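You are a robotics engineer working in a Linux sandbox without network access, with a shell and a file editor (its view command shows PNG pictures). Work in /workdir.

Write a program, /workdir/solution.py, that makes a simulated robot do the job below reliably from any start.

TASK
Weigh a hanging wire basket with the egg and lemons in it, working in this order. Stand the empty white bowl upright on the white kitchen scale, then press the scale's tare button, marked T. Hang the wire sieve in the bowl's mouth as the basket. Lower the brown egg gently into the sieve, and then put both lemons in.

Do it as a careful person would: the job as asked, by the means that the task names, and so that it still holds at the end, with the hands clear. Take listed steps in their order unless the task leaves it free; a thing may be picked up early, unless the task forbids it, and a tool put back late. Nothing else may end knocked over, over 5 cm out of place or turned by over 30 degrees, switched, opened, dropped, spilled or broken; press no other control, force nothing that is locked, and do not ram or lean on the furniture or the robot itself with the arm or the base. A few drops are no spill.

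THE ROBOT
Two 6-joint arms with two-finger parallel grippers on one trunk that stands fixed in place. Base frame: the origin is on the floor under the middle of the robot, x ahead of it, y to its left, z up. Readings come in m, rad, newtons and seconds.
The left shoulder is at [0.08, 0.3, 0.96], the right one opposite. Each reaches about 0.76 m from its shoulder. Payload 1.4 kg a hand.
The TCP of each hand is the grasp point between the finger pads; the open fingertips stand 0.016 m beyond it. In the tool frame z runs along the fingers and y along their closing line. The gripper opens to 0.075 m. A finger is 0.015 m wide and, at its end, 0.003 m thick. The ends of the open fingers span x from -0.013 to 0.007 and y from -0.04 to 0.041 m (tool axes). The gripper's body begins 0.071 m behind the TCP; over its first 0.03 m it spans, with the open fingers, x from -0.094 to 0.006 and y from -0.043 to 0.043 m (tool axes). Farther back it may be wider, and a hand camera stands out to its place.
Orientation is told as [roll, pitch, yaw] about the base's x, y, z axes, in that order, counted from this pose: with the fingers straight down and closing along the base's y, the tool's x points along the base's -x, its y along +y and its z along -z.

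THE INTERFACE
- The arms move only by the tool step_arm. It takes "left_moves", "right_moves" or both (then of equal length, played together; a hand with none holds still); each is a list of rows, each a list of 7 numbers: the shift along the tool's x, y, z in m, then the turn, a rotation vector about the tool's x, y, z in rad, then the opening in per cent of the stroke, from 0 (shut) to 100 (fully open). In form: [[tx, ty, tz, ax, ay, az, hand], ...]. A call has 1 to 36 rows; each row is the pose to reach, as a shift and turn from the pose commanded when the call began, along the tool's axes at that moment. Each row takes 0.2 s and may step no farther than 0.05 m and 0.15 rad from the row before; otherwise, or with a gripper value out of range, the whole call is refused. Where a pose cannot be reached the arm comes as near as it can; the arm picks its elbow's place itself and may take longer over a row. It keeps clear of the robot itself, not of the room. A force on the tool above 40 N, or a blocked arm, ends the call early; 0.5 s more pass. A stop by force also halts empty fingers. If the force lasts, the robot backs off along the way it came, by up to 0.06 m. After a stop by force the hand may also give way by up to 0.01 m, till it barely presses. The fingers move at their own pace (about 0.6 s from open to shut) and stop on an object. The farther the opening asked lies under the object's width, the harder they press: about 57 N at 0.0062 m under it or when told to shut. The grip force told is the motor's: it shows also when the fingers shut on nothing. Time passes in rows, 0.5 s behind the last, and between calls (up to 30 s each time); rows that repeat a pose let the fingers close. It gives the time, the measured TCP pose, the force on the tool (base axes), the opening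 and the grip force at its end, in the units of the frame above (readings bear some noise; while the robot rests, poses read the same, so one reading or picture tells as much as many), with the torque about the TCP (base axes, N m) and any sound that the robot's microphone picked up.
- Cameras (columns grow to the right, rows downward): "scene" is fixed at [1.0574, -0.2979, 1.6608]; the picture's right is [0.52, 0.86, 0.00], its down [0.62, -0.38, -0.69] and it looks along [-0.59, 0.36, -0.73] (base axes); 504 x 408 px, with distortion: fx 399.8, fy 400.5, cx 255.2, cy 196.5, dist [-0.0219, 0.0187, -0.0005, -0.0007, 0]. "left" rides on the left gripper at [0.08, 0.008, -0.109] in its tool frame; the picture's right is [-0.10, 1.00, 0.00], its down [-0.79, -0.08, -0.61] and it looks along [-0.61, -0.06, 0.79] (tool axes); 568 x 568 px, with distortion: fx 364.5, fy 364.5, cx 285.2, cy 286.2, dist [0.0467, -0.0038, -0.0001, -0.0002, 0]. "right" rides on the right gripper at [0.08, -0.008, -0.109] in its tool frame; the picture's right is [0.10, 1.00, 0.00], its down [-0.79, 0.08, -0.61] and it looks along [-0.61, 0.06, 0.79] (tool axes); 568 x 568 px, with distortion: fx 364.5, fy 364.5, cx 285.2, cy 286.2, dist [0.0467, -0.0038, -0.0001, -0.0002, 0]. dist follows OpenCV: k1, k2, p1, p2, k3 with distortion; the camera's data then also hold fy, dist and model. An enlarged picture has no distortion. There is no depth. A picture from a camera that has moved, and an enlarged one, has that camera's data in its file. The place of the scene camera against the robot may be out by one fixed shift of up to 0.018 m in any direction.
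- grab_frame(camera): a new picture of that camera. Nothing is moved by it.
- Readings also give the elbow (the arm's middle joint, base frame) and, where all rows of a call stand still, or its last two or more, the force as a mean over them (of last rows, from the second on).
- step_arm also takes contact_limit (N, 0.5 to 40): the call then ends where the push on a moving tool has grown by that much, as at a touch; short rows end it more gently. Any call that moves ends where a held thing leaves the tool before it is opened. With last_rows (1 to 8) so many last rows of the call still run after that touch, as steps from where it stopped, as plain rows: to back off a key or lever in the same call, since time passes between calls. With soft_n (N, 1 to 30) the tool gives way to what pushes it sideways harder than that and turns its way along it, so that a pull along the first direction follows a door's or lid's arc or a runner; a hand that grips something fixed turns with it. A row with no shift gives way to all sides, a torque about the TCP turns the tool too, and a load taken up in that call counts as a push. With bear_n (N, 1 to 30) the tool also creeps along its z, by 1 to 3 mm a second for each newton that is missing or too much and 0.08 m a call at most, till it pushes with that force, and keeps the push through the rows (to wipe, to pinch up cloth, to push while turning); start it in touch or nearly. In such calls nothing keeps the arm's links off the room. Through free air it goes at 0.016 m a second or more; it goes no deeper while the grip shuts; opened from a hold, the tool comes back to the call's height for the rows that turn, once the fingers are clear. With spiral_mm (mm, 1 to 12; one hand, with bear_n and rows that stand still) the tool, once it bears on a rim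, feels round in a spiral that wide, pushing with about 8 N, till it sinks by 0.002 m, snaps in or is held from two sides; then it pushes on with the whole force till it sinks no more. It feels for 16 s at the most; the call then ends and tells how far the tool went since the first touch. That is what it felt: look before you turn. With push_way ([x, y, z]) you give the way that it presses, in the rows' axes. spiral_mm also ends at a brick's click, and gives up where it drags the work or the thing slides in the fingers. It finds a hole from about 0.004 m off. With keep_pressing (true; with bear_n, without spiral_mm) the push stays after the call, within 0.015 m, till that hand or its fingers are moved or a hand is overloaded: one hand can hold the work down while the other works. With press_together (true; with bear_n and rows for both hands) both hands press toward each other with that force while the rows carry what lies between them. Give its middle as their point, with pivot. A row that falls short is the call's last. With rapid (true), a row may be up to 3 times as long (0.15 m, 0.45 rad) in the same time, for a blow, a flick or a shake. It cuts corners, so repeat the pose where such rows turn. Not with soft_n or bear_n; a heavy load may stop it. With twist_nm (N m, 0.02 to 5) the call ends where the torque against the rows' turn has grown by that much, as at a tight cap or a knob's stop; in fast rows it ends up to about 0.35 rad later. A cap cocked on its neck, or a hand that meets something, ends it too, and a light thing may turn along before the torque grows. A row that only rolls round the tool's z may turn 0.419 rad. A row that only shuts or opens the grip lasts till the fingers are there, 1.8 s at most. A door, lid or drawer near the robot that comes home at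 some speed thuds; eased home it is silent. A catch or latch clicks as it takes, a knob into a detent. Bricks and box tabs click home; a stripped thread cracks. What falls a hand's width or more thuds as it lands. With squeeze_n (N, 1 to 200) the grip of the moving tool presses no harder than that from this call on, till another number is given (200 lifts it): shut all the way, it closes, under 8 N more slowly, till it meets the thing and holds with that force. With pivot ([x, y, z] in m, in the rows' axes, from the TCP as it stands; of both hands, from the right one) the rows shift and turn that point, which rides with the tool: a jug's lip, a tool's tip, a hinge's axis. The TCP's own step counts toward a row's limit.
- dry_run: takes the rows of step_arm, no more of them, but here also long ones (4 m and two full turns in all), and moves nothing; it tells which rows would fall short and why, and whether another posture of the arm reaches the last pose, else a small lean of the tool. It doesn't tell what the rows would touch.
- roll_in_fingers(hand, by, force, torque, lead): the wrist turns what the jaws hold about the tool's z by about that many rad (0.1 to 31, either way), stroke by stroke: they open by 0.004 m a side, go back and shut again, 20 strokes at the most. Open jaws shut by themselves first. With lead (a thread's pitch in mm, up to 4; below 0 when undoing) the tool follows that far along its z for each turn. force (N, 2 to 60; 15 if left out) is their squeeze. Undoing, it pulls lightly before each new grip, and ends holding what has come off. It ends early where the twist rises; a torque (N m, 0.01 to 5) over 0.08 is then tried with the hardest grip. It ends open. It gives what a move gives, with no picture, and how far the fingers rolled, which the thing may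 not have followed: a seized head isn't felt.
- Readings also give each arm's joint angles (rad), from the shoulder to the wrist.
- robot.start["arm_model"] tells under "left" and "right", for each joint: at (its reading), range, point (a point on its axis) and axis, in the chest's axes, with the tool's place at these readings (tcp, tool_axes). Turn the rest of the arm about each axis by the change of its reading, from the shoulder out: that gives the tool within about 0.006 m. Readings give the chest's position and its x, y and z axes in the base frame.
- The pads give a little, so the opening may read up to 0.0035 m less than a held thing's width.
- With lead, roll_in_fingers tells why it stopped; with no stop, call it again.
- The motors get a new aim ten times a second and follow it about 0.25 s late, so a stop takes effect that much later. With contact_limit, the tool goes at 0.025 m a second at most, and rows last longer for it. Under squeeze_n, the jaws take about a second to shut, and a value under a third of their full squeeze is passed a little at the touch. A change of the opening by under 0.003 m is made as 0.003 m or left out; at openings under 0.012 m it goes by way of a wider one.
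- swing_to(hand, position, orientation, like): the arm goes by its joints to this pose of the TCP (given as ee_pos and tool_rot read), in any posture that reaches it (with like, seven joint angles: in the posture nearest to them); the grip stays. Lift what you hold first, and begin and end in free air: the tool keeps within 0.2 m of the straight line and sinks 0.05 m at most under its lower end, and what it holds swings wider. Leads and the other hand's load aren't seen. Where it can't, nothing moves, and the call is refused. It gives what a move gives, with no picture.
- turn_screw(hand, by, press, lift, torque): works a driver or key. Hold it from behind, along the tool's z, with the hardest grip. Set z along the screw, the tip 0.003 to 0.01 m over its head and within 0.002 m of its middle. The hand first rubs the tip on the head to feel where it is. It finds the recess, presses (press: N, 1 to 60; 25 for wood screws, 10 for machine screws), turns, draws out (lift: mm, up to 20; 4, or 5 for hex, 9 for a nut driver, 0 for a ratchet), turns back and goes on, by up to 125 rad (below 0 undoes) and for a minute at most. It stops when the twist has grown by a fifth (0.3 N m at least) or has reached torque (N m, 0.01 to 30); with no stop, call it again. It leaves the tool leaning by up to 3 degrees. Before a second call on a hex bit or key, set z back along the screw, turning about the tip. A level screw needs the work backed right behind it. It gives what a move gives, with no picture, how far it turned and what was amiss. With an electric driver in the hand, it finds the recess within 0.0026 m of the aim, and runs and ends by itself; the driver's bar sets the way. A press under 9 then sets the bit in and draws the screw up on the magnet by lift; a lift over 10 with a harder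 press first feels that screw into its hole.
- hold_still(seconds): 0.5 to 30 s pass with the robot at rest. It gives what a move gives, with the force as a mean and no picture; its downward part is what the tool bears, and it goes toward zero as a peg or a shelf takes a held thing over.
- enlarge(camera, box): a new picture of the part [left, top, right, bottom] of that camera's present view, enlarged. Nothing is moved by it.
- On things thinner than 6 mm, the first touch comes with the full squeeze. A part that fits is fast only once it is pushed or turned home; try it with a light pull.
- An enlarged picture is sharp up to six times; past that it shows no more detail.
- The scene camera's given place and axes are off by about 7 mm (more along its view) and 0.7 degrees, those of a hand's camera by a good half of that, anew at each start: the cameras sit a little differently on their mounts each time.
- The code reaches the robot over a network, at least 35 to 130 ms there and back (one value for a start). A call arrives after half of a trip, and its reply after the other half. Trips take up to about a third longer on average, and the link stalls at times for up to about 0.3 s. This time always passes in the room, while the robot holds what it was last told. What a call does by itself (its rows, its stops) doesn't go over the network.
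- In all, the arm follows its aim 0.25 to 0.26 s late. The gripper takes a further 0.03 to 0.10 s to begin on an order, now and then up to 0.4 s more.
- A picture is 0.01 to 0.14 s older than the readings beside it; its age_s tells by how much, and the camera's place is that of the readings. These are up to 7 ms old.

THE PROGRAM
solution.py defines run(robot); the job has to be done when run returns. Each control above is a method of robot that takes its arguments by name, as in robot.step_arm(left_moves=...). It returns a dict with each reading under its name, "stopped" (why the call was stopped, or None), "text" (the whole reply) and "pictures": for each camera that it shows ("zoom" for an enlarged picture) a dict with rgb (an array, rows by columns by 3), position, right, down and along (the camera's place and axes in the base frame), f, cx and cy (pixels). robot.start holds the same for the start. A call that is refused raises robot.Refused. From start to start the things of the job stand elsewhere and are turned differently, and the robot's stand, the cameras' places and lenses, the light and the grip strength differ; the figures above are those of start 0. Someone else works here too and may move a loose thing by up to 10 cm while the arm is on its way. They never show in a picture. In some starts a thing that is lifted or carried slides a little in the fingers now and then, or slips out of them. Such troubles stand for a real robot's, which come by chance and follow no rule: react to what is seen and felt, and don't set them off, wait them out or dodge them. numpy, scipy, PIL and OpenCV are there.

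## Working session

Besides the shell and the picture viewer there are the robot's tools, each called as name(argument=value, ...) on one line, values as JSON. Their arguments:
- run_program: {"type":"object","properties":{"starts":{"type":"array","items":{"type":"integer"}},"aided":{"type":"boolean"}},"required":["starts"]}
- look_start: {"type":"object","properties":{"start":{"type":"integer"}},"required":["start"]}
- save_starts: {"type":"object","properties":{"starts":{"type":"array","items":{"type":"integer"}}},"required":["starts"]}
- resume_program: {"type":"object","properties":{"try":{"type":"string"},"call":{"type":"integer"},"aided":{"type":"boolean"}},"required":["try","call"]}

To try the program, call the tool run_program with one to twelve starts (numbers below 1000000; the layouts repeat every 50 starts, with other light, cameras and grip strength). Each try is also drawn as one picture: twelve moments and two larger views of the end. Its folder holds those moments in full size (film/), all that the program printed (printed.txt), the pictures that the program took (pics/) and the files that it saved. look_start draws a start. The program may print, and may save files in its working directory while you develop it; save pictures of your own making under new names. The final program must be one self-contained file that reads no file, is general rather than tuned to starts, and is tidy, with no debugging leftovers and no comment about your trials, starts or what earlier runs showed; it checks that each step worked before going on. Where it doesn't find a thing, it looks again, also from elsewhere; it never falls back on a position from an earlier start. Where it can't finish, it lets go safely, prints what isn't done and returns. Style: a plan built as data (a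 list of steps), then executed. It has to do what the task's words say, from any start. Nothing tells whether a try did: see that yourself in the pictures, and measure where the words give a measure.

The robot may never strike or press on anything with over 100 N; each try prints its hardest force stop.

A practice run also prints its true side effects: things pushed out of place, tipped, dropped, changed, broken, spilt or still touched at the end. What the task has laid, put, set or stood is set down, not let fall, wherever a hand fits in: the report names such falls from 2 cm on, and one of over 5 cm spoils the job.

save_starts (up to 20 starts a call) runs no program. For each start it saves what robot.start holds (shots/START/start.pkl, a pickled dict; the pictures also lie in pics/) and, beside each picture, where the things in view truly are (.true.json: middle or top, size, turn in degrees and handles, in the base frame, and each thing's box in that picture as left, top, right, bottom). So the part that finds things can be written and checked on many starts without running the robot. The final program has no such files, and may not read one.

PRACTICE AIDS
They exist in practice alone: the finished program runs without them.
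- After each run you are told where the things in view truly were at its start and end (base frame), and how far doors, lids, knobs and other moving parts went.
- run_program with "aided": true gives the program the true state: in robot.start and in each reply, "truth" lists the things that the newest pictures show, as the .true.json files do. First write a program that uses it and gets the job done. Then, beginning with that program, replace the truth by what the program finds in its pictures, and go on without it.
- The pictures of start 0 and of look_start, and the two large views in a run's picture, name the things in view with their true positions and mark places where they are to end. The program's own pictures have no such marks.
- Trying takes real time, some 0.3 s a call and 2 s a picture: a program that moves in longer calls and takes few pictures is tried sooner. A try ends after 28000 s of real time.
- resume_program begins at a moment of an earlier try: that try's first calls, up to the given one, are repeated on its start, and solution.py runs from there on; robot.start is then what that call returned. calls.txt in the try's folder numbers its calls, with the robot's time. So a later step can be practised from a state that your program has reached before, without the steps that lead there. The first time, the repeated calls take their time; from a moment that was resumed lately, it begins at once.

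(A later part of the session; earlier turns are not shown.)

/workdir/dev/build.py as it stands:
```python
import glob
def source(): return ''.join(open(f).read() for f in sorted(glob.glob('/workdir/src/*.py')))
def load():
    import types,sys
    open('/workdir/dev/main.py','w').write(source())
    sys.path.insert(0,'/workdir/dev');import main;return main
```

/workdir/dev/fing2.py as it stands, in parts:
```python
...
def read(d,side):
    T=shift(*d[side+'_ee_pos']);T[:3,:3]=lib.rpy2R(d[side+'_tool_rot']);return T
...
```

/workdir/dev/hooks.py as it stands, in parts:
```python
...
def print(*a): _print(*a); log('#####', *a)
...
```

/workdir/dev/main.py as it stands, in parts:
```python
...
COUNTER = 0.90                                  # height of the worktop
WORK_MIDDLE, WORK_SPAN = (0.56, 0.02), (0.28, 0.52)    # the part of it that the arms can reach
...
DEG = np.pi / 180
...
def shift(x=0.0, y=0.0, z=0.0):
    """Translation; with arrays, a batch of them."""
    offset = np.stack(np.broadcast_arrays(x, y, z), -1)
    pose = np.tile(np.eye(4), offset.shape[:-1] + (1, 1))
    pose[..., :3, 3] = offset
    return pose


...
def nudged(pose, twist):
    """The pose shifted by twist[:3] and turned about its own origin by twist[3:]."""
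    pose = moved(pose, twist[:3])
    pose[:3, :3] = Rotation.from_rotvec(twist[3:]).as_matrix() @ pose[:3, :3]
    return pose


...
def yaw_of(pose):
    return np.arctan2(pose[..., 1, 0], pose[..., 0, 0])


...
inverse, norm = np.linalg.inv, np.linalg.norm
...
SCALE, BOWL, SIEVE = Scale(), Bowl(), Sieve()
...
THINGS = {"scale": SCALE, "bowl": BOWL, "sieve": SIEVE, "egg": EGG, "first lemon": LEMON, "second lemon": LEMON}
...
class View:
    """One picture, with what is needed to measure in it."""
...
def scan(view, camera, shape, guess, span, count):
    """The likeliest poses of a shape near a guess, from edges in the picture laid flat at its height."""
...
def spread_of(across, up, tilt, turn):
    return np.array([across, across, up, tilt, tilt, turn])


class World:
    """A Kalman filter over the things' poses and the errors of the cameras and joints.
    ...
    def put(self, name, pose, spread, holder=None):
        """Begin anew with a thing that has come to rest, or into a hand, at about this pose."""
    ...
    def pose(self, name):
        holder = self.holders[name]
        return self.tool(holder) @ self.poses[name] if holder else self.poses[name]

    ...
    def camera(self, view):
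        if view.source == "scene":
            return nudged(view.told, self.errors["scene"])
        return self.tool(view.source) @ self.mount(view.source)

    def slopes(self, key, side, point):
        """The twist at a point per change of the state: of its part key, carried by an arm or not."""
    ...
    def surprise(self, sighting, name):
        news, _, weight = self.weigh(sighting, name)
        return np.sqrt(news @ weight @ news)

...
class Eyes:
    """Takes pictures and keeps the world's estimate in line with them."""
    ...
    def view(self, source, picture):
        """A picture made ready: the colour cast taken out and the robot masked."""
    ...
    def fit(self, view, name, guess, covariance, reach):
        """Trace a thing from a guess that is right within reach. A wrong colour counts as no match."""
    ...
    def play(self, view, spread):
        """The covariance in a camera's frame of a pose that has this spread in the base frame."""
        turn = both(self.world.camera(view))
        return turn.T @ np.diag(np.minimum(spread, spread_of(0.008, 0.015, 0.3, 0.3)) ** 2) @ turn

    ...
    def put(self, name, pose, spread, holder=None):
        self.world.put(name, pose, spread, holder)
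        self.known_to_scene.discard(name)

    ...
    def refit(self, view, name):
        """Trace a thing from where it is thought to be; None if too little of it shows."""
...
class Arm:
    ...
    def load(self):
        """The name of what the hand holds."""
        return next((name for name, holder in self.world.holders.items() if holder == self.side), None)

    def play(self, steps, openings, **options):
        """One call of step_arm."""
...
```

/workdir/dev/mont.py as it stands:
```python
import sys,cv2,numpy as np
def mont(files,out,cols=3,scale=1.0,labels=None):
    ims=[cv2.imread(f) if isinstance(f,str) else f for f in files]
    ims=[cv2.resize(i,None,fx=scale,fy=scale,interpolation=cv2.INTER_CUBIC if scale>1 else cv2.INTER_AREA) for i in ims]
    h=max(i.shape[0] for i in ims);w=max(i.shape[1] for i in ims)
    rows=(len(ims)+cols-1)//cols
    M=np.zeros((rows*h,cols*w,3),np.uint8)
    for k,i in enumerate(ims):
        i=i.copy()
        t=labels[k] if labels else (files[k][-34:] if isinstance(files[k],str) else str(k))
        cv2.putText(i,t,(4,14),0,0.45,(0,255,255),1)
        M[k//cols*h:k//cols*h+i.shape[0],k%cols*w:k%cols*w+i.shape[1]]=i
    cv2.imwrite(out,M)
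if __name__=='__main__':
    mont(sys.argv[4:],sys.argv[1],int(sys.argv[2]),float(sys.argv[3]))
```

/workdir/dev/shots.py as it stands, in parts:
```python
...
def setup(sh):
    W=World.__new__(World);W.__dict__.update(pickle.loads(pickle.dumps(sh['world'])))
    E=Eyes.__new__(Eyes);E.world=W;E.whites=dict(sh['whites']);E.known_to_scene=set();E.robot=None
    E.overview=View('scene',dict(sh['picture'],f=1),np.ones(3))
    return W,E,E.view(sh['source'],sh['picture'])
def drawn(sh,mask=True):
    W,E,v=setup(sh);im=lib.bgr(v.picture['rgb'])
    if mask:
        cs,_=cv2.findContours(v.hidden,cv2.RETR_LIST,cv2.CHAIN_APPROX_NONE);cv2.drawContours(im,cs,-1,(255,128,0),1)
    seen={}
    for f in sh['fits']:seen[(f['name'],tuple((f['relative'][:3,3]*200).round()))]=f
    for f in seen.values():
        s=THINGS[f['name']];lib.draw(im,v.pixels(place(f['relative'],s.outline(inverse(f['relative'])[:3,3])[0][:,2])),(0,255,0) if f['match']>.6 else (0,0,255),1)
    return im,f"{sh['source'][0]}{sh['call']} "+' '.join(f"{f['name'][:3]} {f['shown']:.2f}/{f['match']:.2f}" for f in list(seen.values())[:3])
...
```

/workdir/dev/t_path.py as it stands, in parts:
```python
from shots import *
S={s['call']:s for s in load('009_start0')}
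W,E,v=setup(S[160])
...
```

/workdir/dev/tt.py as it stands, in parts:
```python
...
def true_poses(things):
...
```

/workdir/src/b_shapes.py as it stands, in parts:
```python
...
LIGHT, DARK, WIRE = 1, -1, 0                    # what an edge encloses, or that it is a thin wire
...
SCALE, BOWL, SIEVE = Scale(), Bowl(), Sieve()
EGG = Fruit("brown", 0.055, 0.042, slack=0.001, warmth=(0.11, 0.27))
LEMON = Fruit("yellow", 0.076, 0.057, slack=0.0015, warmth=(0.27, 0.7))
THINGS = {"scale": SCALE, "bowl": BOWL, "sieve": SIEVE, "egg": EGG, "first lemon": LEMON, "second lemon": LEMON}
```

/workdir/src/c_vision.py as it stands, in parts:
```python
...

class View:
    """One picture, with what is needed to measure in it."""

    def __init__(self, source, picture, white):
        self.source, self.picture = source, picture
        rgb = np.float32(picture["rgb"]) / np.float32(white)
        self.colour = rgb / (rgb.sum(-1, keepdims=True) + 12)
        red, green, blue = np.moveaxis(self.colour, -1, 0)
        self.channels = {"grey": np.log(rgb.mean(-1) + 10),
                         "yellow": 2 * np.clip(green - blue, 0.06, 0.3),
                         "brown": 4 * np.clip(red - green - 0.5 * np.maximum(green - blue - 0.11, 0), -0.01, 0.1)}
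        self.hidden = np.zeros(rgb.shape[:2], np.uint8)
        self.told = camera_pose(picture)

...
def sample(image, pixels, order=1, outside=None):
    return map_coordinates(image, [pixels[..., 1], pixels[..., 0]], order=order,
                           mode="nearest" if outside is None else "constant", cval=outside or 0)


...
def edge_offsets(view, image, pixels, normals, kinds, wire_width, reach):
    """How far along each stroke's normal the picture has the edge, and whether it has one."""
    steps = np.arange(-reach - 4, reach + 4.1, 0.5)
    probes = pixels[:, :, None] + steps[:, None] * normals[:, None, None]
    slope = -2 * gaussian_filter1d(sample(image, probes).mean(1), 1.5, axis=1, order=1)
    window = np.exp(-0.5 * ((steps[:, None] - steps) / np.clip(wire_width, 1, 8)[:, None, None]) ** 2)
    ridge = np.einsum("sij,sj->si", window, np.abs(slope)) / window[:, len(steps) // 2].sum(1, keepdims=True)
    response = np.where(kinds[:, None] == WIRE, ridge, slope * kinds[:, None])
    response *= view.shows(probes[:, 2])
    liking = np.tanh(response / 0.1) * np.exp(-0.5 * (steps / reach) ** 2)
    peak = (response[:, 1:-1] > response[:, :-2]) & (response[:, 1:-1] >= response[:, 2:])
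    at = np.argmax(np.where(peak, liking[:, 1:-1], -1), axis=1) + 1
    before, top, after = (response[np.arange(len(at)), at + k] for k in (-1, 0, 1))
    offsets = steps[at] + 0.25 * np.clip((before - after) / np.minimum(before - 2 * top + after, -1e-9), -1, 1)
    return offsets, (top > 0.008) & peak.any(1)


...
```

View /workdir/view/a.png

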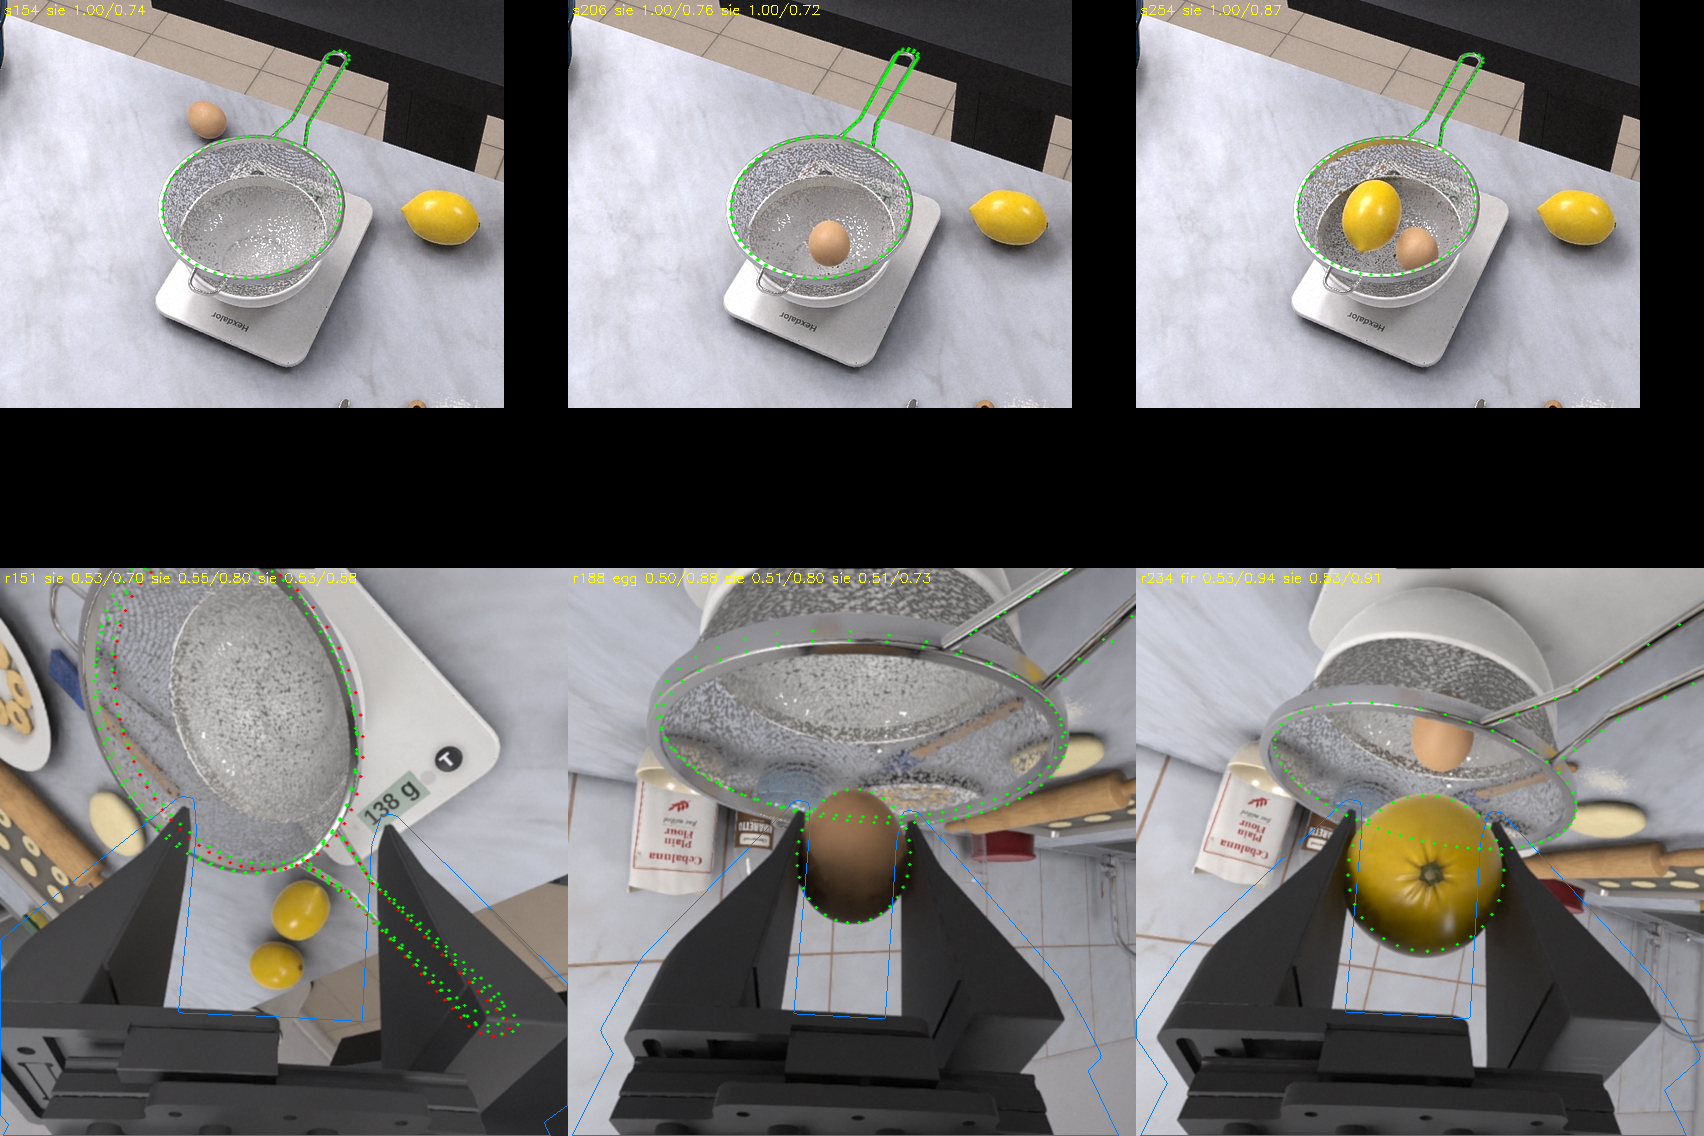

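```bash
cd /workdir/dev && cat > t_find.py <<'E'
"search in the start pictures without any zoom: best true and best false candidate"
import build;M=build.load()
from main import *
import pickle,json,glob,tt,sys,time
from multiprocessing import Pool
class R: pass
def one(s):
    d=pickle.load(open(f'/workdir/shots/{s}/start.pkl','rb'))
    T=tt.true_poses(json.load(open(glob.glob(f'/workdir/shots/{s}/pics/*scene.true.json')[0]))['things'])
    r=R();r.start=d;W=World(d);E=Eyes(r,W);v=E.view('scene',d['pictures']['scene']);out=f'{s:2d}'
    for n in ['scale','bowl','sieve','egg','first lemon']:
        sh=THINGS[n];g=shift(*WORK_MIDDLE,COUNTER)@sh.stance;sp=spread_of(0.1,sh.slack,sh.wobble,sh.turn)
        cov=E.play(v,np.maximum(sp,spread_of(0,.012,2*DEG,0)));tr=[];fa=[]
        for k,p in enumerate(scan(v,W.camera(v),sh,g,WORK_SPAN,6)):
            f=E.fit(v,n,p,cov,.005)
            ok=any(norm((p-T[m])[:2,3])<.035 and (sh.period<4 or sh is BOWL or abs((yaw_of(p)-yaw_of(T[m])+np.pi)%(2*np.pi)-np.pi)<.3) for m in T if THINGS[m] is sh)
            if f.shown>.4:(tr if ok else fa).append((f.match,k))
        out+=f" | {n[-5:]} "+','.join(f'{m:.2f}#{k}' for m,k in tr[:2]).ljust(6)+f' x{max(fa,default=(0,0))[0]:.2f}'
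    return out
if __name__=='__main__':
    print('\n'.join(Pool(2).map(one,range(20))))
E
time OMP_NUM_THREADS=1 python3 t_find.py
```

```text
 0 | scale 0.95#0 x0.64 | bowl 0.95#0 x0.63 | sieve 0.89#0,0.69#5 x0.67 | egg 0.97#0 x0.41 | lemon 0.78#0,0.78#1 x0.25
 1 | scale 0.94#0,0.44#3 x0.70 | bowl 0.80#0 x0.47 | sieve 0.66#2 x0.53 | egg        x0.53 | lemon 0.78#0,0.69#1 x0.00
 2 | scale 0.97#0,0.39#4 x0.68 | bowl 0.95#0 x0.57 | sieve 0.90#0,0.61#5 x0.64 | egg 1.00#0 x0.57 | lemon 0.94#0,0.69#1 x0.00
 3 | scale 0.94#0 x0.64 | bowl 1.00#0 x0.63 | sieve 0.82#0 x0.53 | egg 1.00#0 x0.00 | lemon 1.00#0,0.94#1 x0.00
 4 | scale 0.43#5 x0.91 | bowl 0.77#0 x0.50 | sieve        x0.52 | egg        x1.00 | lemon        x0.00
 5 | scale 0.95#0 x0.64 | bowl 0.97#0 x0.58 | sieve 0.97#0,0.60#3 x0.67 | egg 0.88#0 x0.00 | lemon 0.84#0,0.91#1 x0.00
 6 | scale 0.97#0,0.37#5 x0.63 | bowl 0.98#0 x0.45 | sieve 0.81#3,0.60#5 x0.57 | egg        x0.34 | lemon 0.48#0,1.00#1 x0.00
 7 | scale 0.93#0 x0.64 | bowl 0.98#0 x0.62 | sieve 0.96#0,0.72#3 x0.66 | egg 0.97#0 x0.00 | lemon 0.91#0,0.72#1 x0.00
 8 | scale 0.97#0,0.46#2 x0.67 | bowl 1.00#0 x0.53 | sieve 0.99#0,0.75#3 x0.65 | egg 1.00#0 x0.25 | lemon 0.97#0,0.94#1 x0.00
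 9 | scale 0.98#0 x0.64 | bowl 1.00#0 x0.42 | sieve 0.80#0 x0.55 | egg 1.00#0 x0.00 | lemon 0.97#0,0.94#1 x0.00
10 | scale 0.96#0 x0.68 | bowl 1.00#0 x0.48 | sieve 0.84#0,0.70#3 x0.68 | egg 0.56#0 x0.41 | lemon 1.00#0,0.75#1 x0.34
11 | scale 0.92#0 x0.61 | bowl 0.85#0 x0.45 | sieve 0.79#0 x0.56 | egg 0.91#0 x0.50 | lemon 1.00#0,1.00#1 x0.00
12 | scale 0.96#0 x0.64 | bowl 0.90#0 x0.62 | sieve 0.85#0 x0.63 | egg 1.00#0 x0.38 | lemon 1.00#0,0.81#1 x0.00
13 | scale 0.94#0 x0.63 | bowl 0.93#0 x0.62 | sieve 0.84#0 x0.63 | egg 0.72#0 x0.50 | lemon 0.84#0,0.91#1 x0.25
14 | scale 0.98#0 x0.68 | bowl 0.98#0 x0.42 | sieve 0.87#0 x0.59 | egg 1.00#0 x0.00 | lemon 0.97#0,0.94#1 x0.00
15 | scale 0.95#0,0.46#2 x0.68 | bowl 0.97#0 x0.50 | sieve 0.84#0,0.56#2 x0.65 | egg 1.00#0 x0.00 | lemon 0.94#0,0.96#1 x0.00
16 | scale 0.93#0 x0.63 | bowl 0.97#0 x0.63 | sieve 0.81#0 x0.56 | egg 1.00#0 x0.35 | lemon 0.97#0,0.91#1 x0.00
17 | scale 0.95#0,0.44#3 x0.62 | bowl 0.85#0 x0.53 | sieve 0.61#1 x0.59 | egg 1.00#0 x0.44 | lemon 1.00#0,1.00#1 x0.00
18 | scale 0.86#0 x0.52 | bowl 0.80#0 x0.55 | sieve 0.77#0,0.55#2 x0.57 | egg 1.00#0 x0.00 | lemon 0.78#0,0.91#1 x0.16
19 | scale 0.88#0 x0.59 | bowl 0.83#0 x0.58 | sieve 0.76#0 x0.53 | egg 1.00#0 x0.00 | lemon 0.75#0,0.69#1 x0.00
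real	1m14.912s
user	2m12.570s
sys	0m2.738s
```

```bash
cd /workdir/dev && cat > t_bench.py <<'E'
"refit on logged shots: true (from the estimate, and from an estimate put off by some mm) and false (moved by 3-10 cm)"
from shots import *
from multiprocessing import Pool
CASES=[]
for run,last in [('009_start0',160),('010_start1',342),('010_start2',290)]:
    for sh in load(run):
        if sh['call']>last or sh['call']<36: continue
        for n in {f['name'] for f in sh['fits']}:
            w=sh['world']
            if n not in w['poses']: continue
            W=World.__new__(World);W.__dict__.update(w);cam=W.camera(View(sh['source'],dict(sh['picture'],rgb=np.zeros((2,2,3))),np.ones(3)))
            good=[f for f in sh['fits'] if f['name']==n and f['match']>.55 and f['shown']>.3 and norm((cam@f['relative']-W.pose(n))[:3,3])<.008]
            if good and norm((cam@sh['fits'][0]['relative']-W.pose(sh['fits'][0]['name']))[:3,3])<.02: CASES.append((run,sh,n))
def one(k):
    run,sh,n=CASES[k];W,E,v=setup(sh);rng=np.random.default_rng(k)
    a=E.refit(v,n)
    if not a: return None
    P=W.pose(n).copy();h=W.holders[n];sp=W.spreads[n];su=W.surprise(a,n)
    ang=rng.uniform(0,7);d=np.array([np.cos(ang),np.sin(ang),0])
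    W.put(n,nudged(P,np.r_[d*.006,0,0,.03]),np.maximum(np.minimum(sp,.1),[.005,.005,0,0,0,0])*[.3,.3,1,1,1,1]+[.003,.003,0,0,0,0],None)
    b=E.refit(v,n);rep=norm((b.relative-a.relative)[:2,3]) if b else np.nan
    W.put(n,nudged(P,np.r_[d*rng.uniform(.04,.1),0,0,rng.uniform(-.3,.3)]),np.array([.002,.002,.002,.02,.02,.02]),None)
    c=E.refit(v,n)
    return n.split()[-1]+(' held' if h else ''),sh['source'][0]=='s',a.match,su,b.match if b else np.nan,rep*1e3,c.match if c else np.nan,run[-1]+':'+str(sh['call'])
if __name__=='__main__':
    R=[r for r in Pool(2).map(one,range(len(CASES))) if r]
    np.set_printoptions(precision=2)
    for key in sorted({r[:2] for r in R}):
        rr=[r for r in R if r[:2]==key];A=np.array([r[2:7] for r in rr]);p=lambda c,q:np.nanpercentile(A[:,c],q)
        print(f'{key[0]:11s}',"scene" if key[1] else "hand ",f'n={len(A):2d} true',p(0,[0,15,50]),'surp',p(1,[50,100]).round(1),'off',p(2,[0,15,50]),'mm',p(3,[50,90]).round(1),'false',p(4,[50,90,100]),'worst',min(rr,key=lambda r:r[2])[-1])
E
time OMP_NUM_THREADS=1 python3 t_bench.py 2>&1 | grep -v -i warn
```

```text
bowl        hand  n=15 true [0.6  0.79 0.93] surp [0.6 1.4] off [0.74 0.79 0.93] mm [0.2 5.4] false [0.25 0.41 0.42] worst 2:50
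bowl        scene n=19 true [0.48 0.93 0.98] surp [0.5 3.1] off [0.53 0.93 0.98] mm [0.  0.8] false [0.19 0.24 0.27] worst 0:97
bowl held   hand  n= 9 true [0.43 0.77 0.84] surp [0.6 1.7] off [0.57 0.83 0.86] mm [1.3 9.7] false [0.23 0.49 0.68] worst 1:75
bowl held   scene n= 9 true [0.9  0.96 1.  ] surp [0.7 1.7] off [0.69 0.81 0.98] mm [0.2 2.4] false [0.16 0.32 0.33] worst 0:76
egg         hand  n= 9 true [0.75 0.81 0.81] surp [0.6 1. ] off [0.81 0.81 0.84] mm [0.2 0.8] false [0. 0. 0.] worst 2:173
egg         scene n= 8 true [0.78 0.81 0.87] surp [0.6 0.9] off [0.75 0.78 0.87] mm [0.2 0.2] false [0. 0. 0.] worst 1:163
egg held    hand  n= 4 true [0.75 0.78 0.84] surp [0.5 0.6] off [0.81 0.81 0.88] mm [0.4 0.7] false [0.   0.26 0.37] worst 1:183
egg held    scene n= 2 true [1. 1. 1.] surp [0.6 0.6] off [1. 1. 1.] mm [0.5 0.6] false [0. 0. 0.] worst 2:189
lemon       hand  n=17 true [0.62 0.68 0.83] surp [0.8 2. ] off [0.75 0.84 0.94] mm [0.9 3.2] false [0. 0. 0.] worst 1:206
lemon       scene n=11 true [0.82 0.84 0.95] surp [0.5 1.1] off [0.78 0.88 0.95] mm [0.2 0.5] false [0.   0.   0.12] worst 2:259
lemon held  hand  n=10 true [0.69 0.78 0.93] surp [0.5 1.2] off [0.5  0.75 0.84] mm [1.5 2.5] false [0.   0.13 0.18] worst 2:279
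lemon held  scene n= 4 true [0.79 0.82 0.88] surp [0.6 0.8] off [0.75 0.77 0.84] mm [0.6 1.4] false [0. 0. 0.] worst 2:235
scale       hand  n=19 true [0.85 0.96 0.99] surp [0.9 1.8] off [0.91 0.96 0.99] mm [0.  0.1] false [0.15 0.18 0.23] worst 0:80
scale       scene n=24 true [0.84 0.85 0.92] surp [1.2 2.1] off [0.84 0.84 0.92] mm [0.  0.1] false [0.15 0.23 0.25] worst 0:36
sieve       hand  n=27 true [0.76 0.82 0.9 ] surp [1.6 3.9] off [0.71 0.83 0.92] mm [2.1 6.8] false [0.48 0.6  0.68] worst 2:202
sieve       scene n=42 true [0.7  0.77 0.82] surp [1.3 3.9] off [0.74 0.78 0.85] mm [1.5 4.8] false [0.23 0.32 0.39] worst 1:225
sieve held  hand  n= 3 true [0.95 0.95 0.97] surp [0.6 0.8] off [0.7  0.74 0.83] mm [3.1 4.2] false [0.5  0.6  0.63] worst 0:160
sieve held  scene n= 7 true [0.79 0.81 0.87] surp [0.8 1.2] off [0.79 0.79 0.84] mm [0.4 2.4] false [0.32 0.39 0.43] worst 2:134
real	0m21.030s
user	0m38.991s
sys	0m0.693s
```

```bash
cd /workdir && python3 - <<'E'
import re
p='src/c_vision.py';s=open(p).read()
s=s.replace('''"yellow": 2 * np.clip(green - blue, 0.06, 0.3),
                         "brown": 4 * np.clip(red - green - 0.5 * np.maximum(green - blue - 0.11, 0), -0.01, 0.1)}''',
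'''"yellow": 4 * np.clip(green - blue, 0.09, 0.2),
                         "brown": 6 * np.clip(red - green - np.maximum(green - blue - 0.12, 0), 0.02, 0.085)}''')
s=s.replace('''    slope = -2 * gaussian_filter1d(sample(image, probes).mean(1), 1.5, axis=1, order=1)
    window = np.exp(-0.5 * ((steps[:, None] - steps) / np.clip(wire_width, 1, 8)[:, None, None]) ** 2)
    ridge = np.einsum("sij,sj->si", window, np.abs(slope)) / window[:, len(steps) // 2].sum(1, keepdims=True)
    response = np.where(kinds[:, None] == WIRE, ridge, slope * kinds[:, None])
''','''    slopes = -2 * gaussian_filter1d(sample(image, probes), 1.5, axis=2, order=1)
    slope, texture = slopes.mean(1), TEX * gaussian_filter1d(slopes.std(1), 2, axis=1)
    window = np.exp(-0.5 * ((steps[:, None] - steps) / np.clip(wire_width, 1, 8)[:, None, None]) ** 2)
    ridge = np.einsum("sij,sj->si", window, np.abs(slope) - texture) / window[:, len(steps) // 2].sum(1, keepdims=True)
    response = np.where(kinds[:, None] == WIRE, ridge, slope * kinds[:, None] - texture)
''')
s=s.replace("class View:","import os;TEX=float(os.environ.get('TEX',1))\nclass View:")
open(p,'w').write(s)
p='src/b_shapes.py';s=open(p).read()
s=s.replace("0.042, slack=0.001,","0.042, slack=0.0014,").replace("0.057, slack=0.0015","0.057, slack=0.002")
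open(p,'w').write(s)
E
cd dev; for t in 0.5 1; do echo TEX $t; TEX=$t OMP_NUM_THREADS=1 python3 t_bench.py 2>&1 | grep -v -i warn; done
```

```text
TEX 0.5
bowl        hand  n=15 true [0.6  0.79 0.93] surp [0.6 1.4] off [0.59 0.73 0.91] mm [0.2 3.1] false [0.23 0.39 0.53] worst 2:50
bowl        scene n=19 true [0.48 0.92 0.97] surp [0.5 3.1] off [0.48 0.92 0.98] mm [0.  0.8] false [0.11 0.15 0.23] worst 0:97
bowl held   hand  n= 9 true [0.38 0.75 0.83] surp [0.6 1.6] off [0.75 0.76 0.85] mm [1.9 8. ] false [0.17 0.46 0.6 ] worst 1:75
bowl held   scene n= 9 true [0.9  0.94 0.98] surp [0.7 1.7] off [0.49 0.8  0.94] mm [0.3 2.3] false [0.15 0.2  0.28] worst 0:76
egg         hand  n= 9 true [0.81 0.81 0.84] surp [0.7 1. ] off [0.81 0.82 0.88] mm [0.1 0.9] false [0. 0. 0.] worst 1:168
egg         scene n= 8 true [0.81 0.81 0.91] surp [0.5 0.8] off [0.78 0.82 0.91] mm [0.2 0.2] false [0. 0. 0.] worst 1:163
egg held    hand  n= 4 true [0.81 0.84 0.91] surp [0.5 0.6] off [0.75 0.81 0.9 ] mm [0.6 1.1] false [0.   0.07 0.11] worst 1:183
egg held    scene n= 2 true [1. 1. 1.] surp [0.6 0.6] off [0.92 0.93 0.96] mm [1.5 2. ] false [0. 0. 0.] worst 2:189
lemon       hand  n=17 true [0.62 0.69 0.91] surp [0.7 1.2] off [0.75 0.91 0.97] mm [0.8 3.4] false [0.   0.   0.17] worst 1:206
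lemon       scene n=10 true [0.93 0.94 0.95] surp [0.7 1.1] off [0.78 0.94 0.95] mm [0.2 0.5] false [0.   0.01 0.09] worst 1:210
lemon held  hand  n=10 true [0.73 0.86 0.97] surp [0.6 1. ] off [0.5  0.77 0.84] mm [1.5 2.5] false [0.   0.07 0.12] worst 2:288
lemon held  scene n= 4 true [0.9  0.91 0.96] surp [0.6 0.7] off [0.87 0.87 0.89] mm [1.1 1.6] false [0. 0. 0.] worst 2:232
scale       hand  n=19 true [0.85 0.96 1.  ] surp [0.8 1.8] off [0.91 0.96 1.  ] mm [0.  0.1] false [0.09 0.17 0.23] worst 0:80
scale       scene n=24 true [0.84 0.84 0.92] surp [1.2 2.1] off [0.84 0.84 0.92] mm [0.  0.1] false [0.09 0.18 0.32] worst 0:36
sieve       hand  n=27 true [0.76 0.79 0.86] surp [1.8 3.7] off [0.77 0.82 0.88] mm [1.2 2.9] false [0.3  0.39 0.56] worst 2:188
sieve       scene n=42 true [0.68 0.74 0.81] surp [1.3 4. ] off [0.72 0.78 0.84] mm [1.4 3.9] false [0.13 0.18 0.31] worst 1:225
sieve held  hand  n= 2 true [0.88 0.88 0.89] surp [0.6 0.8] off [0.42 0.46 0.55] mm [6.7 8.7] false [0.45 0.51 0.53] worst 1:142
sieve held  scene n= 7 true [0.77 0.79 0.84] surp [0.8 1.3] off [0.78 0.79 0.83] mm [0.5 2.2] false [0.14 0.19 0.22] worst 1:143
TEX 1
bowl        hand  n=15 true [0.56 0.73 0.93] surp [0.6 1.4] off [0.59 0.73 0.91] mm [0.1 2.1] false [0.15 0.2  0.23] worst 2:50
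bowl        scene n=19 true [0.47 0.93 0.97] surp [0.5 3. ] off [0.47 0.92 0.97] mm [0.  0.9] false [0.07 0.12 0.22] worst 0:97
bowl held   hand  n= 9 true [0.36 0.7  0.75] surp [0.8 1.6] off [0.74 0.75 0.83] mm [1.1 7.1] false [0.16 0.4  0.52] worst 1:75
bowl held   scene n= 9 true [0.88 0.9  0.98] surp [0.7 1.7] off [0.66 0.8  0.92] mm [0.2 1.8] false [0.12 0.15 0.15] worst 2:64
egg         hand  n= 9 true [0.81 0.81 0.84] surp [0.7 1. ] off [0.81 0.82 0.88] mm [0.1 0.7] false [0. 0. 0.] worst 1:168
egg         scene n= 8 true [0.81 0.81 0.91] surp [0.5 0.8] off [0.78 0.82 0.91] mm [0.2 0.2] false [0. 0. 0.] worst 1:163
egg held    hand  n= 4 true [0.81 0.84 0.91] surp [0.5 0.6] off [0.75 0.81 0.94] mm [0.6 0.7] false [0. 0. 0.] worst 1:183
egg held    scene n= 2 true [1. 1. 1.] surp [0.5 0.6] off [1. 1. 1.] mm [0.9 1. ] false [0. 0. 0.] worst 2:189
lemon       hand  n=17 true [0.62 0.64 0.91] surp [0.7 1.2] off [0.75 0.88 0.97] mm [1.  3.3] false [0.   0.   0.08] worst 1:206
lemon       scene n=10 true [0.87 0.89 0.92] surp [0.6 1.1] off [0.72 0.84 0.91] mm [0.2 1.4] false [0.   0.   0.03] worst 1:210
lemon held  hand  n=10 true [0.73 0.78 0.87] surp [0.6 1. ] off [0.5  0.74 0.82] mm [1.4 2.4] false [0.   0.06 0.06] worst 2:288
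lemon held  scene n= 4 true [0.79 0.79 0.83] surp [0.6 0.7] off [0.75 0.77 0.83] mm [1.2 1.7] false [0. 0. 0.] worst 2:235
scale       hand  n=19 true [0.85 0.96 0.99] surp [0.8 1.8] off [0.91 0.96 0.99] mm [0.  0.1] false [0.07 0.19 0.27] worst 0:80
scale       scene n=24 true [0.84 0.86 0.92] surp [1.2 2.1] off [0.84 0.86 0.92] mm [0.  0.1] false [0.06 0.16 0.31] worst 0:36
sieve       hand  n=27 true [0.55 0.68 0.79] surp [1.7 2.8] off [0.67 0.75 0.82] mm [1.2 2.7] false [0.2  0.31 0.6 ] worst 1:223
sieve       scene n=42 true [0.66 0.71 0.81] surp [1.4 4.1] off [0.7  0.74 0.81] mm [1.5 4.2] false [0.07 0.12 0.16] worst 2:209
sieve held  hand  n= 4 true [0.65 0.68 0.75] surp [0.5 0.6] off [0.62 0.64 0.67] mm [3.  5.5] false [0.27 0.35 0.38] worst 1:142
sieve held  scene n= 7 true [0.66 0.73 0.81] surp [0.8 1.3] off [0.75 0.78 0.81] mm [0.6 3.2] false [0.08 0.21 0.26] worst 1:143
```

```bash
cd /workdir && sed -i 's/^import os;TEX.*$//; s/TEX \* gaussian/0.5 * gaussian/' src/c_vision.py && python3 - <<'E'
p='/workdir/src/c_vision.py';s=open(p).read().replace("pictures\n\n\nclass View","pictures\n\nclass View");open(p,'w').write(s)
E
sed -n '/plan delivery bowl/,/press the tare/p' runs/010_start1/log.txt | cut -c1-230 | sed -n '3,30p'; sed -n '/plan delivery sieve/,/lower the egg/p' runs/010_start1/log.txt | cut -c1-200 | sed -n '5,20p'; cd dev; python3 - <<'E'
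from shots import *
for s in load('010_start1'):
    if 60<s['call']<100 and s['truth']:
        print(s['call'],s['source'],[(t['centre'],t.get('tilt')) for t in s['truth'] if t['name']=='cereal bowl'],end=' | ')
E
```

```text
[ 79  93.2] look bowl True [s79:0.73/1.00/0.2 l78:0.38/0.91/0.3 l78:0.38/0.87/0.7] at [532.1  22.4 944.2] yaw -38 tilt 2.1 err [-1.9  4.4  1.2] held [ -6.9 -51.1  67.2] [ 112.4 -122.5   15.9]
[ 80  93.2] look scale True [s80:0.82/0.99/1.0 l78:0.26/1.00/1.0] at [507.9  13.2 899.6] yaw 0 tilt 0.2 err [-2.1  3.2 -0.4]
[ 80  93.2] plan delivery bowl 0.0 tilt 17 rel [18.   0.1 18. ]
[ 81  95.8]   slide left by [-4.7 -6.8 -6.7] 2deg -> off [1.4 1.9 3.4] 0.6 F [ 1.6 -0.9 -1.3] w 11.6 g 51.6
[ 82  96.6]   slide left by [-1.4 -1.9 -3.4] 1deg -> off [-0.3 -0.3 -5.4] 0.3 F [ 2.7 -0.7 -1.4] w 11.6 g 51.6
[ 83  97.4]   slide left by [ 0.3  0.3 -8.6] 0deg -> off [ 1. -1. -2.] 0.3 F [ 9.3 -4.2  1.6] w 11.6 g 52.2
[ 85  97.4] look bowl True [s85:0.73/1.00/0.1 l84:0.38/0.87/0.3 l84:0.38/0.87/0.8] at [526.8  12.1 920.2] yaw -39 tilt 0.5 err [-3.2  3.1  2.2] held [ -6.7 -51.4  67.4] [ 112.4 -122.6   15.8]
[ 86  98.7]   slide left by [-1.   1.5 -2. ] 0deg -> off [ 0.6 -1.2  1.1] 0.5 F [ 3.9 -1.   0.2] w 11.6 g 52.0
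[ 87  99.7]   slide left by [ 5.4 -5.9  6.4] 2deg -> off [-2.6  2.2 -4.2] 1.3 F [ 7.7 -3.  -1.5] w 11.6 g 52.4
[ 88 101.9]   fingers left 30 F [ 2.   0.2 -0.7] w 29.7 g 0.0 moved [ 7.3 -8.  15.5]
[ 89 103.9]   slide left by [-17.9  14.7  55.4] 0deg -> off [ 1.4 -3.4 -1. ] 0.5 F [-1.5  0.5 -2.3] w 29.7 g 0.1
[ 90 105.0]   slide left by [-4.3  2.6 39.6] 0deg -> off [-2.3  1.1 10.8] 1.3 F [-8.3  3.3 -7.1] w 29.7 g 0.0
[ 91 106.6]   fingers left 75 F [-2.2  0.9 -1.2] w 75.1 g 0.1 moved [-0.8 -0.   0. ]
[ 92 113.3]   travel left to [ 465.3   62.2 1086.8] tilt 25 off [ 2.6  1.5 -7.1] 0.9 F [ 3.8 -2.3  4.1] w 75.1 g 0.1
[ 94 113.3] look bowl True [s94:1.00/0.22/0.2 s94:1.00/1.00/0.6 l93:0.92/0.13/0.5 l93:0.90/0.93/0.7 l93:0.90/0.89/0.8] at [537.7   3.8 917.8] yaw -39 tilt 0.3 err [-2.3  4.8 -0.2]
[ 95 119.5]   travel left to [ 284.8  381.8 1093.4] tilt 37 off [ 1.6 -0.   3.6] 1.2 F [ 2.9 -2.3  4.8] w 75.1 g 0.0
[ 95 119.5] ##### press the tare button
[139 170.6] plan delivery sieve 0.0 tilt 35 rel [ 0.  0. 27.]
[140 172.7]   slide right by [ 1.6  3.2 -9.1] 3deg -> off [0.2 0.  2. ] 0.7 F [-7.1 -7.6 -9.8] w 25.4 g 53.7
[141 174.3]   slide right by [ -0.2  -0.  -44. ] 1deg -> off [ 0.5 -0.6 -2.6] 0.7 F [3.  3.9 3.4] w 25.4 g 53.4
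[143 174.3] look sieve True [s143:0.62/0.79/0.4 s143:0.63/0.81/0.3 r142:0.31/1.00/0.4 r142:0.32/1.00/0.7] at [539.1   4.4 960.5] yaw 4 tilt 0.8 err [0.9 3.4 3.2] held [-70.1  -6.6 144.9] [   1.1 -145.
[144 175.8]   slide right by [ -0.2   0.  -15.1] 1deg -> off [3.8 1.5 8.6] 1.7 F [3.3 6.6 5.7] w 25.4 g 53.1
[145 177.0]   slide right by [-3.8 -1.5 -8.6] 2deg -> off [3.2 1.5 6.8] 2.1 F [-4.7 -2.8 -1.5] w 25.4 g 54.0
[146 177.9]   slide right by [3.9 1.8 6.8] 2deg -> off [-3.5 -1.  -6.1] 1.5 F [ 0.  -1.5  0.8] w 25.4 g 53.5
[147 180.2]   fingers right 50 F [-1.4 -1.8 -0.8] w 49.7 g 0.0 moved [ 0.5 -0.3  0.2]
[148 182.2]   slide right by [-35.4  -5.9  48.1] 0deg -> off [ 3.2  1.7 -9.3] 1.1 F [ 0.3 -1.5 -3.5] w 49.7 g 0.1
[149 183.1]   slide right by [0. 0. 0.] 0deg -> off [0. 0. 0.] 0.1 F [ 1.3 -1.2 -1.1] w 49.7 g 0.1
[150 184.7]   fingers right 75 F [1.9 2.  1.5] w 74.5 g 0.0 moved [-0.2  0.1  1.7]
[151 191.8]   travel right to [ 468.   -37.2 1093. ] tilt 29 off [-1.9 -1.4  9.9] 1.3 F [2.1 2.2 2.8] w 74.5 g 0.0
[153 191.8] look sieve True [s153:0.50/0.60/0.7 s153:0.52/0.92/1.0 r152:0.50/0.70/0.8 r152:0.51/0.92/1.6 r152:0.57/0.54/1.3 r152:0.50/0.86/3.4] at [549.6  10.6 956.8] yaw 4 tilt 4.6 err [ 2.2  6.2 -0.
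[154 200.8]   travel right to [ 141.8 -524.8 1093.4] tilt 37 off [ 4.9 -2.2  2.5] 1.1 F [ 0.5 -3.1  5.2] w 74.5 g 0.0
[154 200.8] ##### lower the egg into the sieve
61 scene [([0.53, 0.21, 0.934], 0)] | 63 left [([0.53, 0.21, 0.934], 0)] | 64 scene [([0.53, 0.21, 0.934], 0)] | 70 left [([0.53, 0.21, 0.934], 0)] | 71 scene [([0.53, 0.21, 0.934], 0)] | 75 left [([0.527, 0.218, 0.957], 4)] | 76 scene [([0.527, 0.218, 0.957], 4)] | 78 left [([0.534, 0.018, 0.977], 2)] | 79 scene [([0.534, 0.018, 0.977], 2)] | 80 scene [([0.534, 0.018, 0.977], 2)] | 84 left [([0.53, 0.009, 0.952], 0)] | 85 scene [([0.53, 0.009, 0.952], 0)] | 93 left [([0.54, -0.001, 0.952], 0)] | 94 scene [([0.54, -0.001, 0.952], 0)] | 96 scene [([0.54, -0.001, 0.952], 0)] | 99 right [([0.54, -0.001, 0.952], 0)] | 
```

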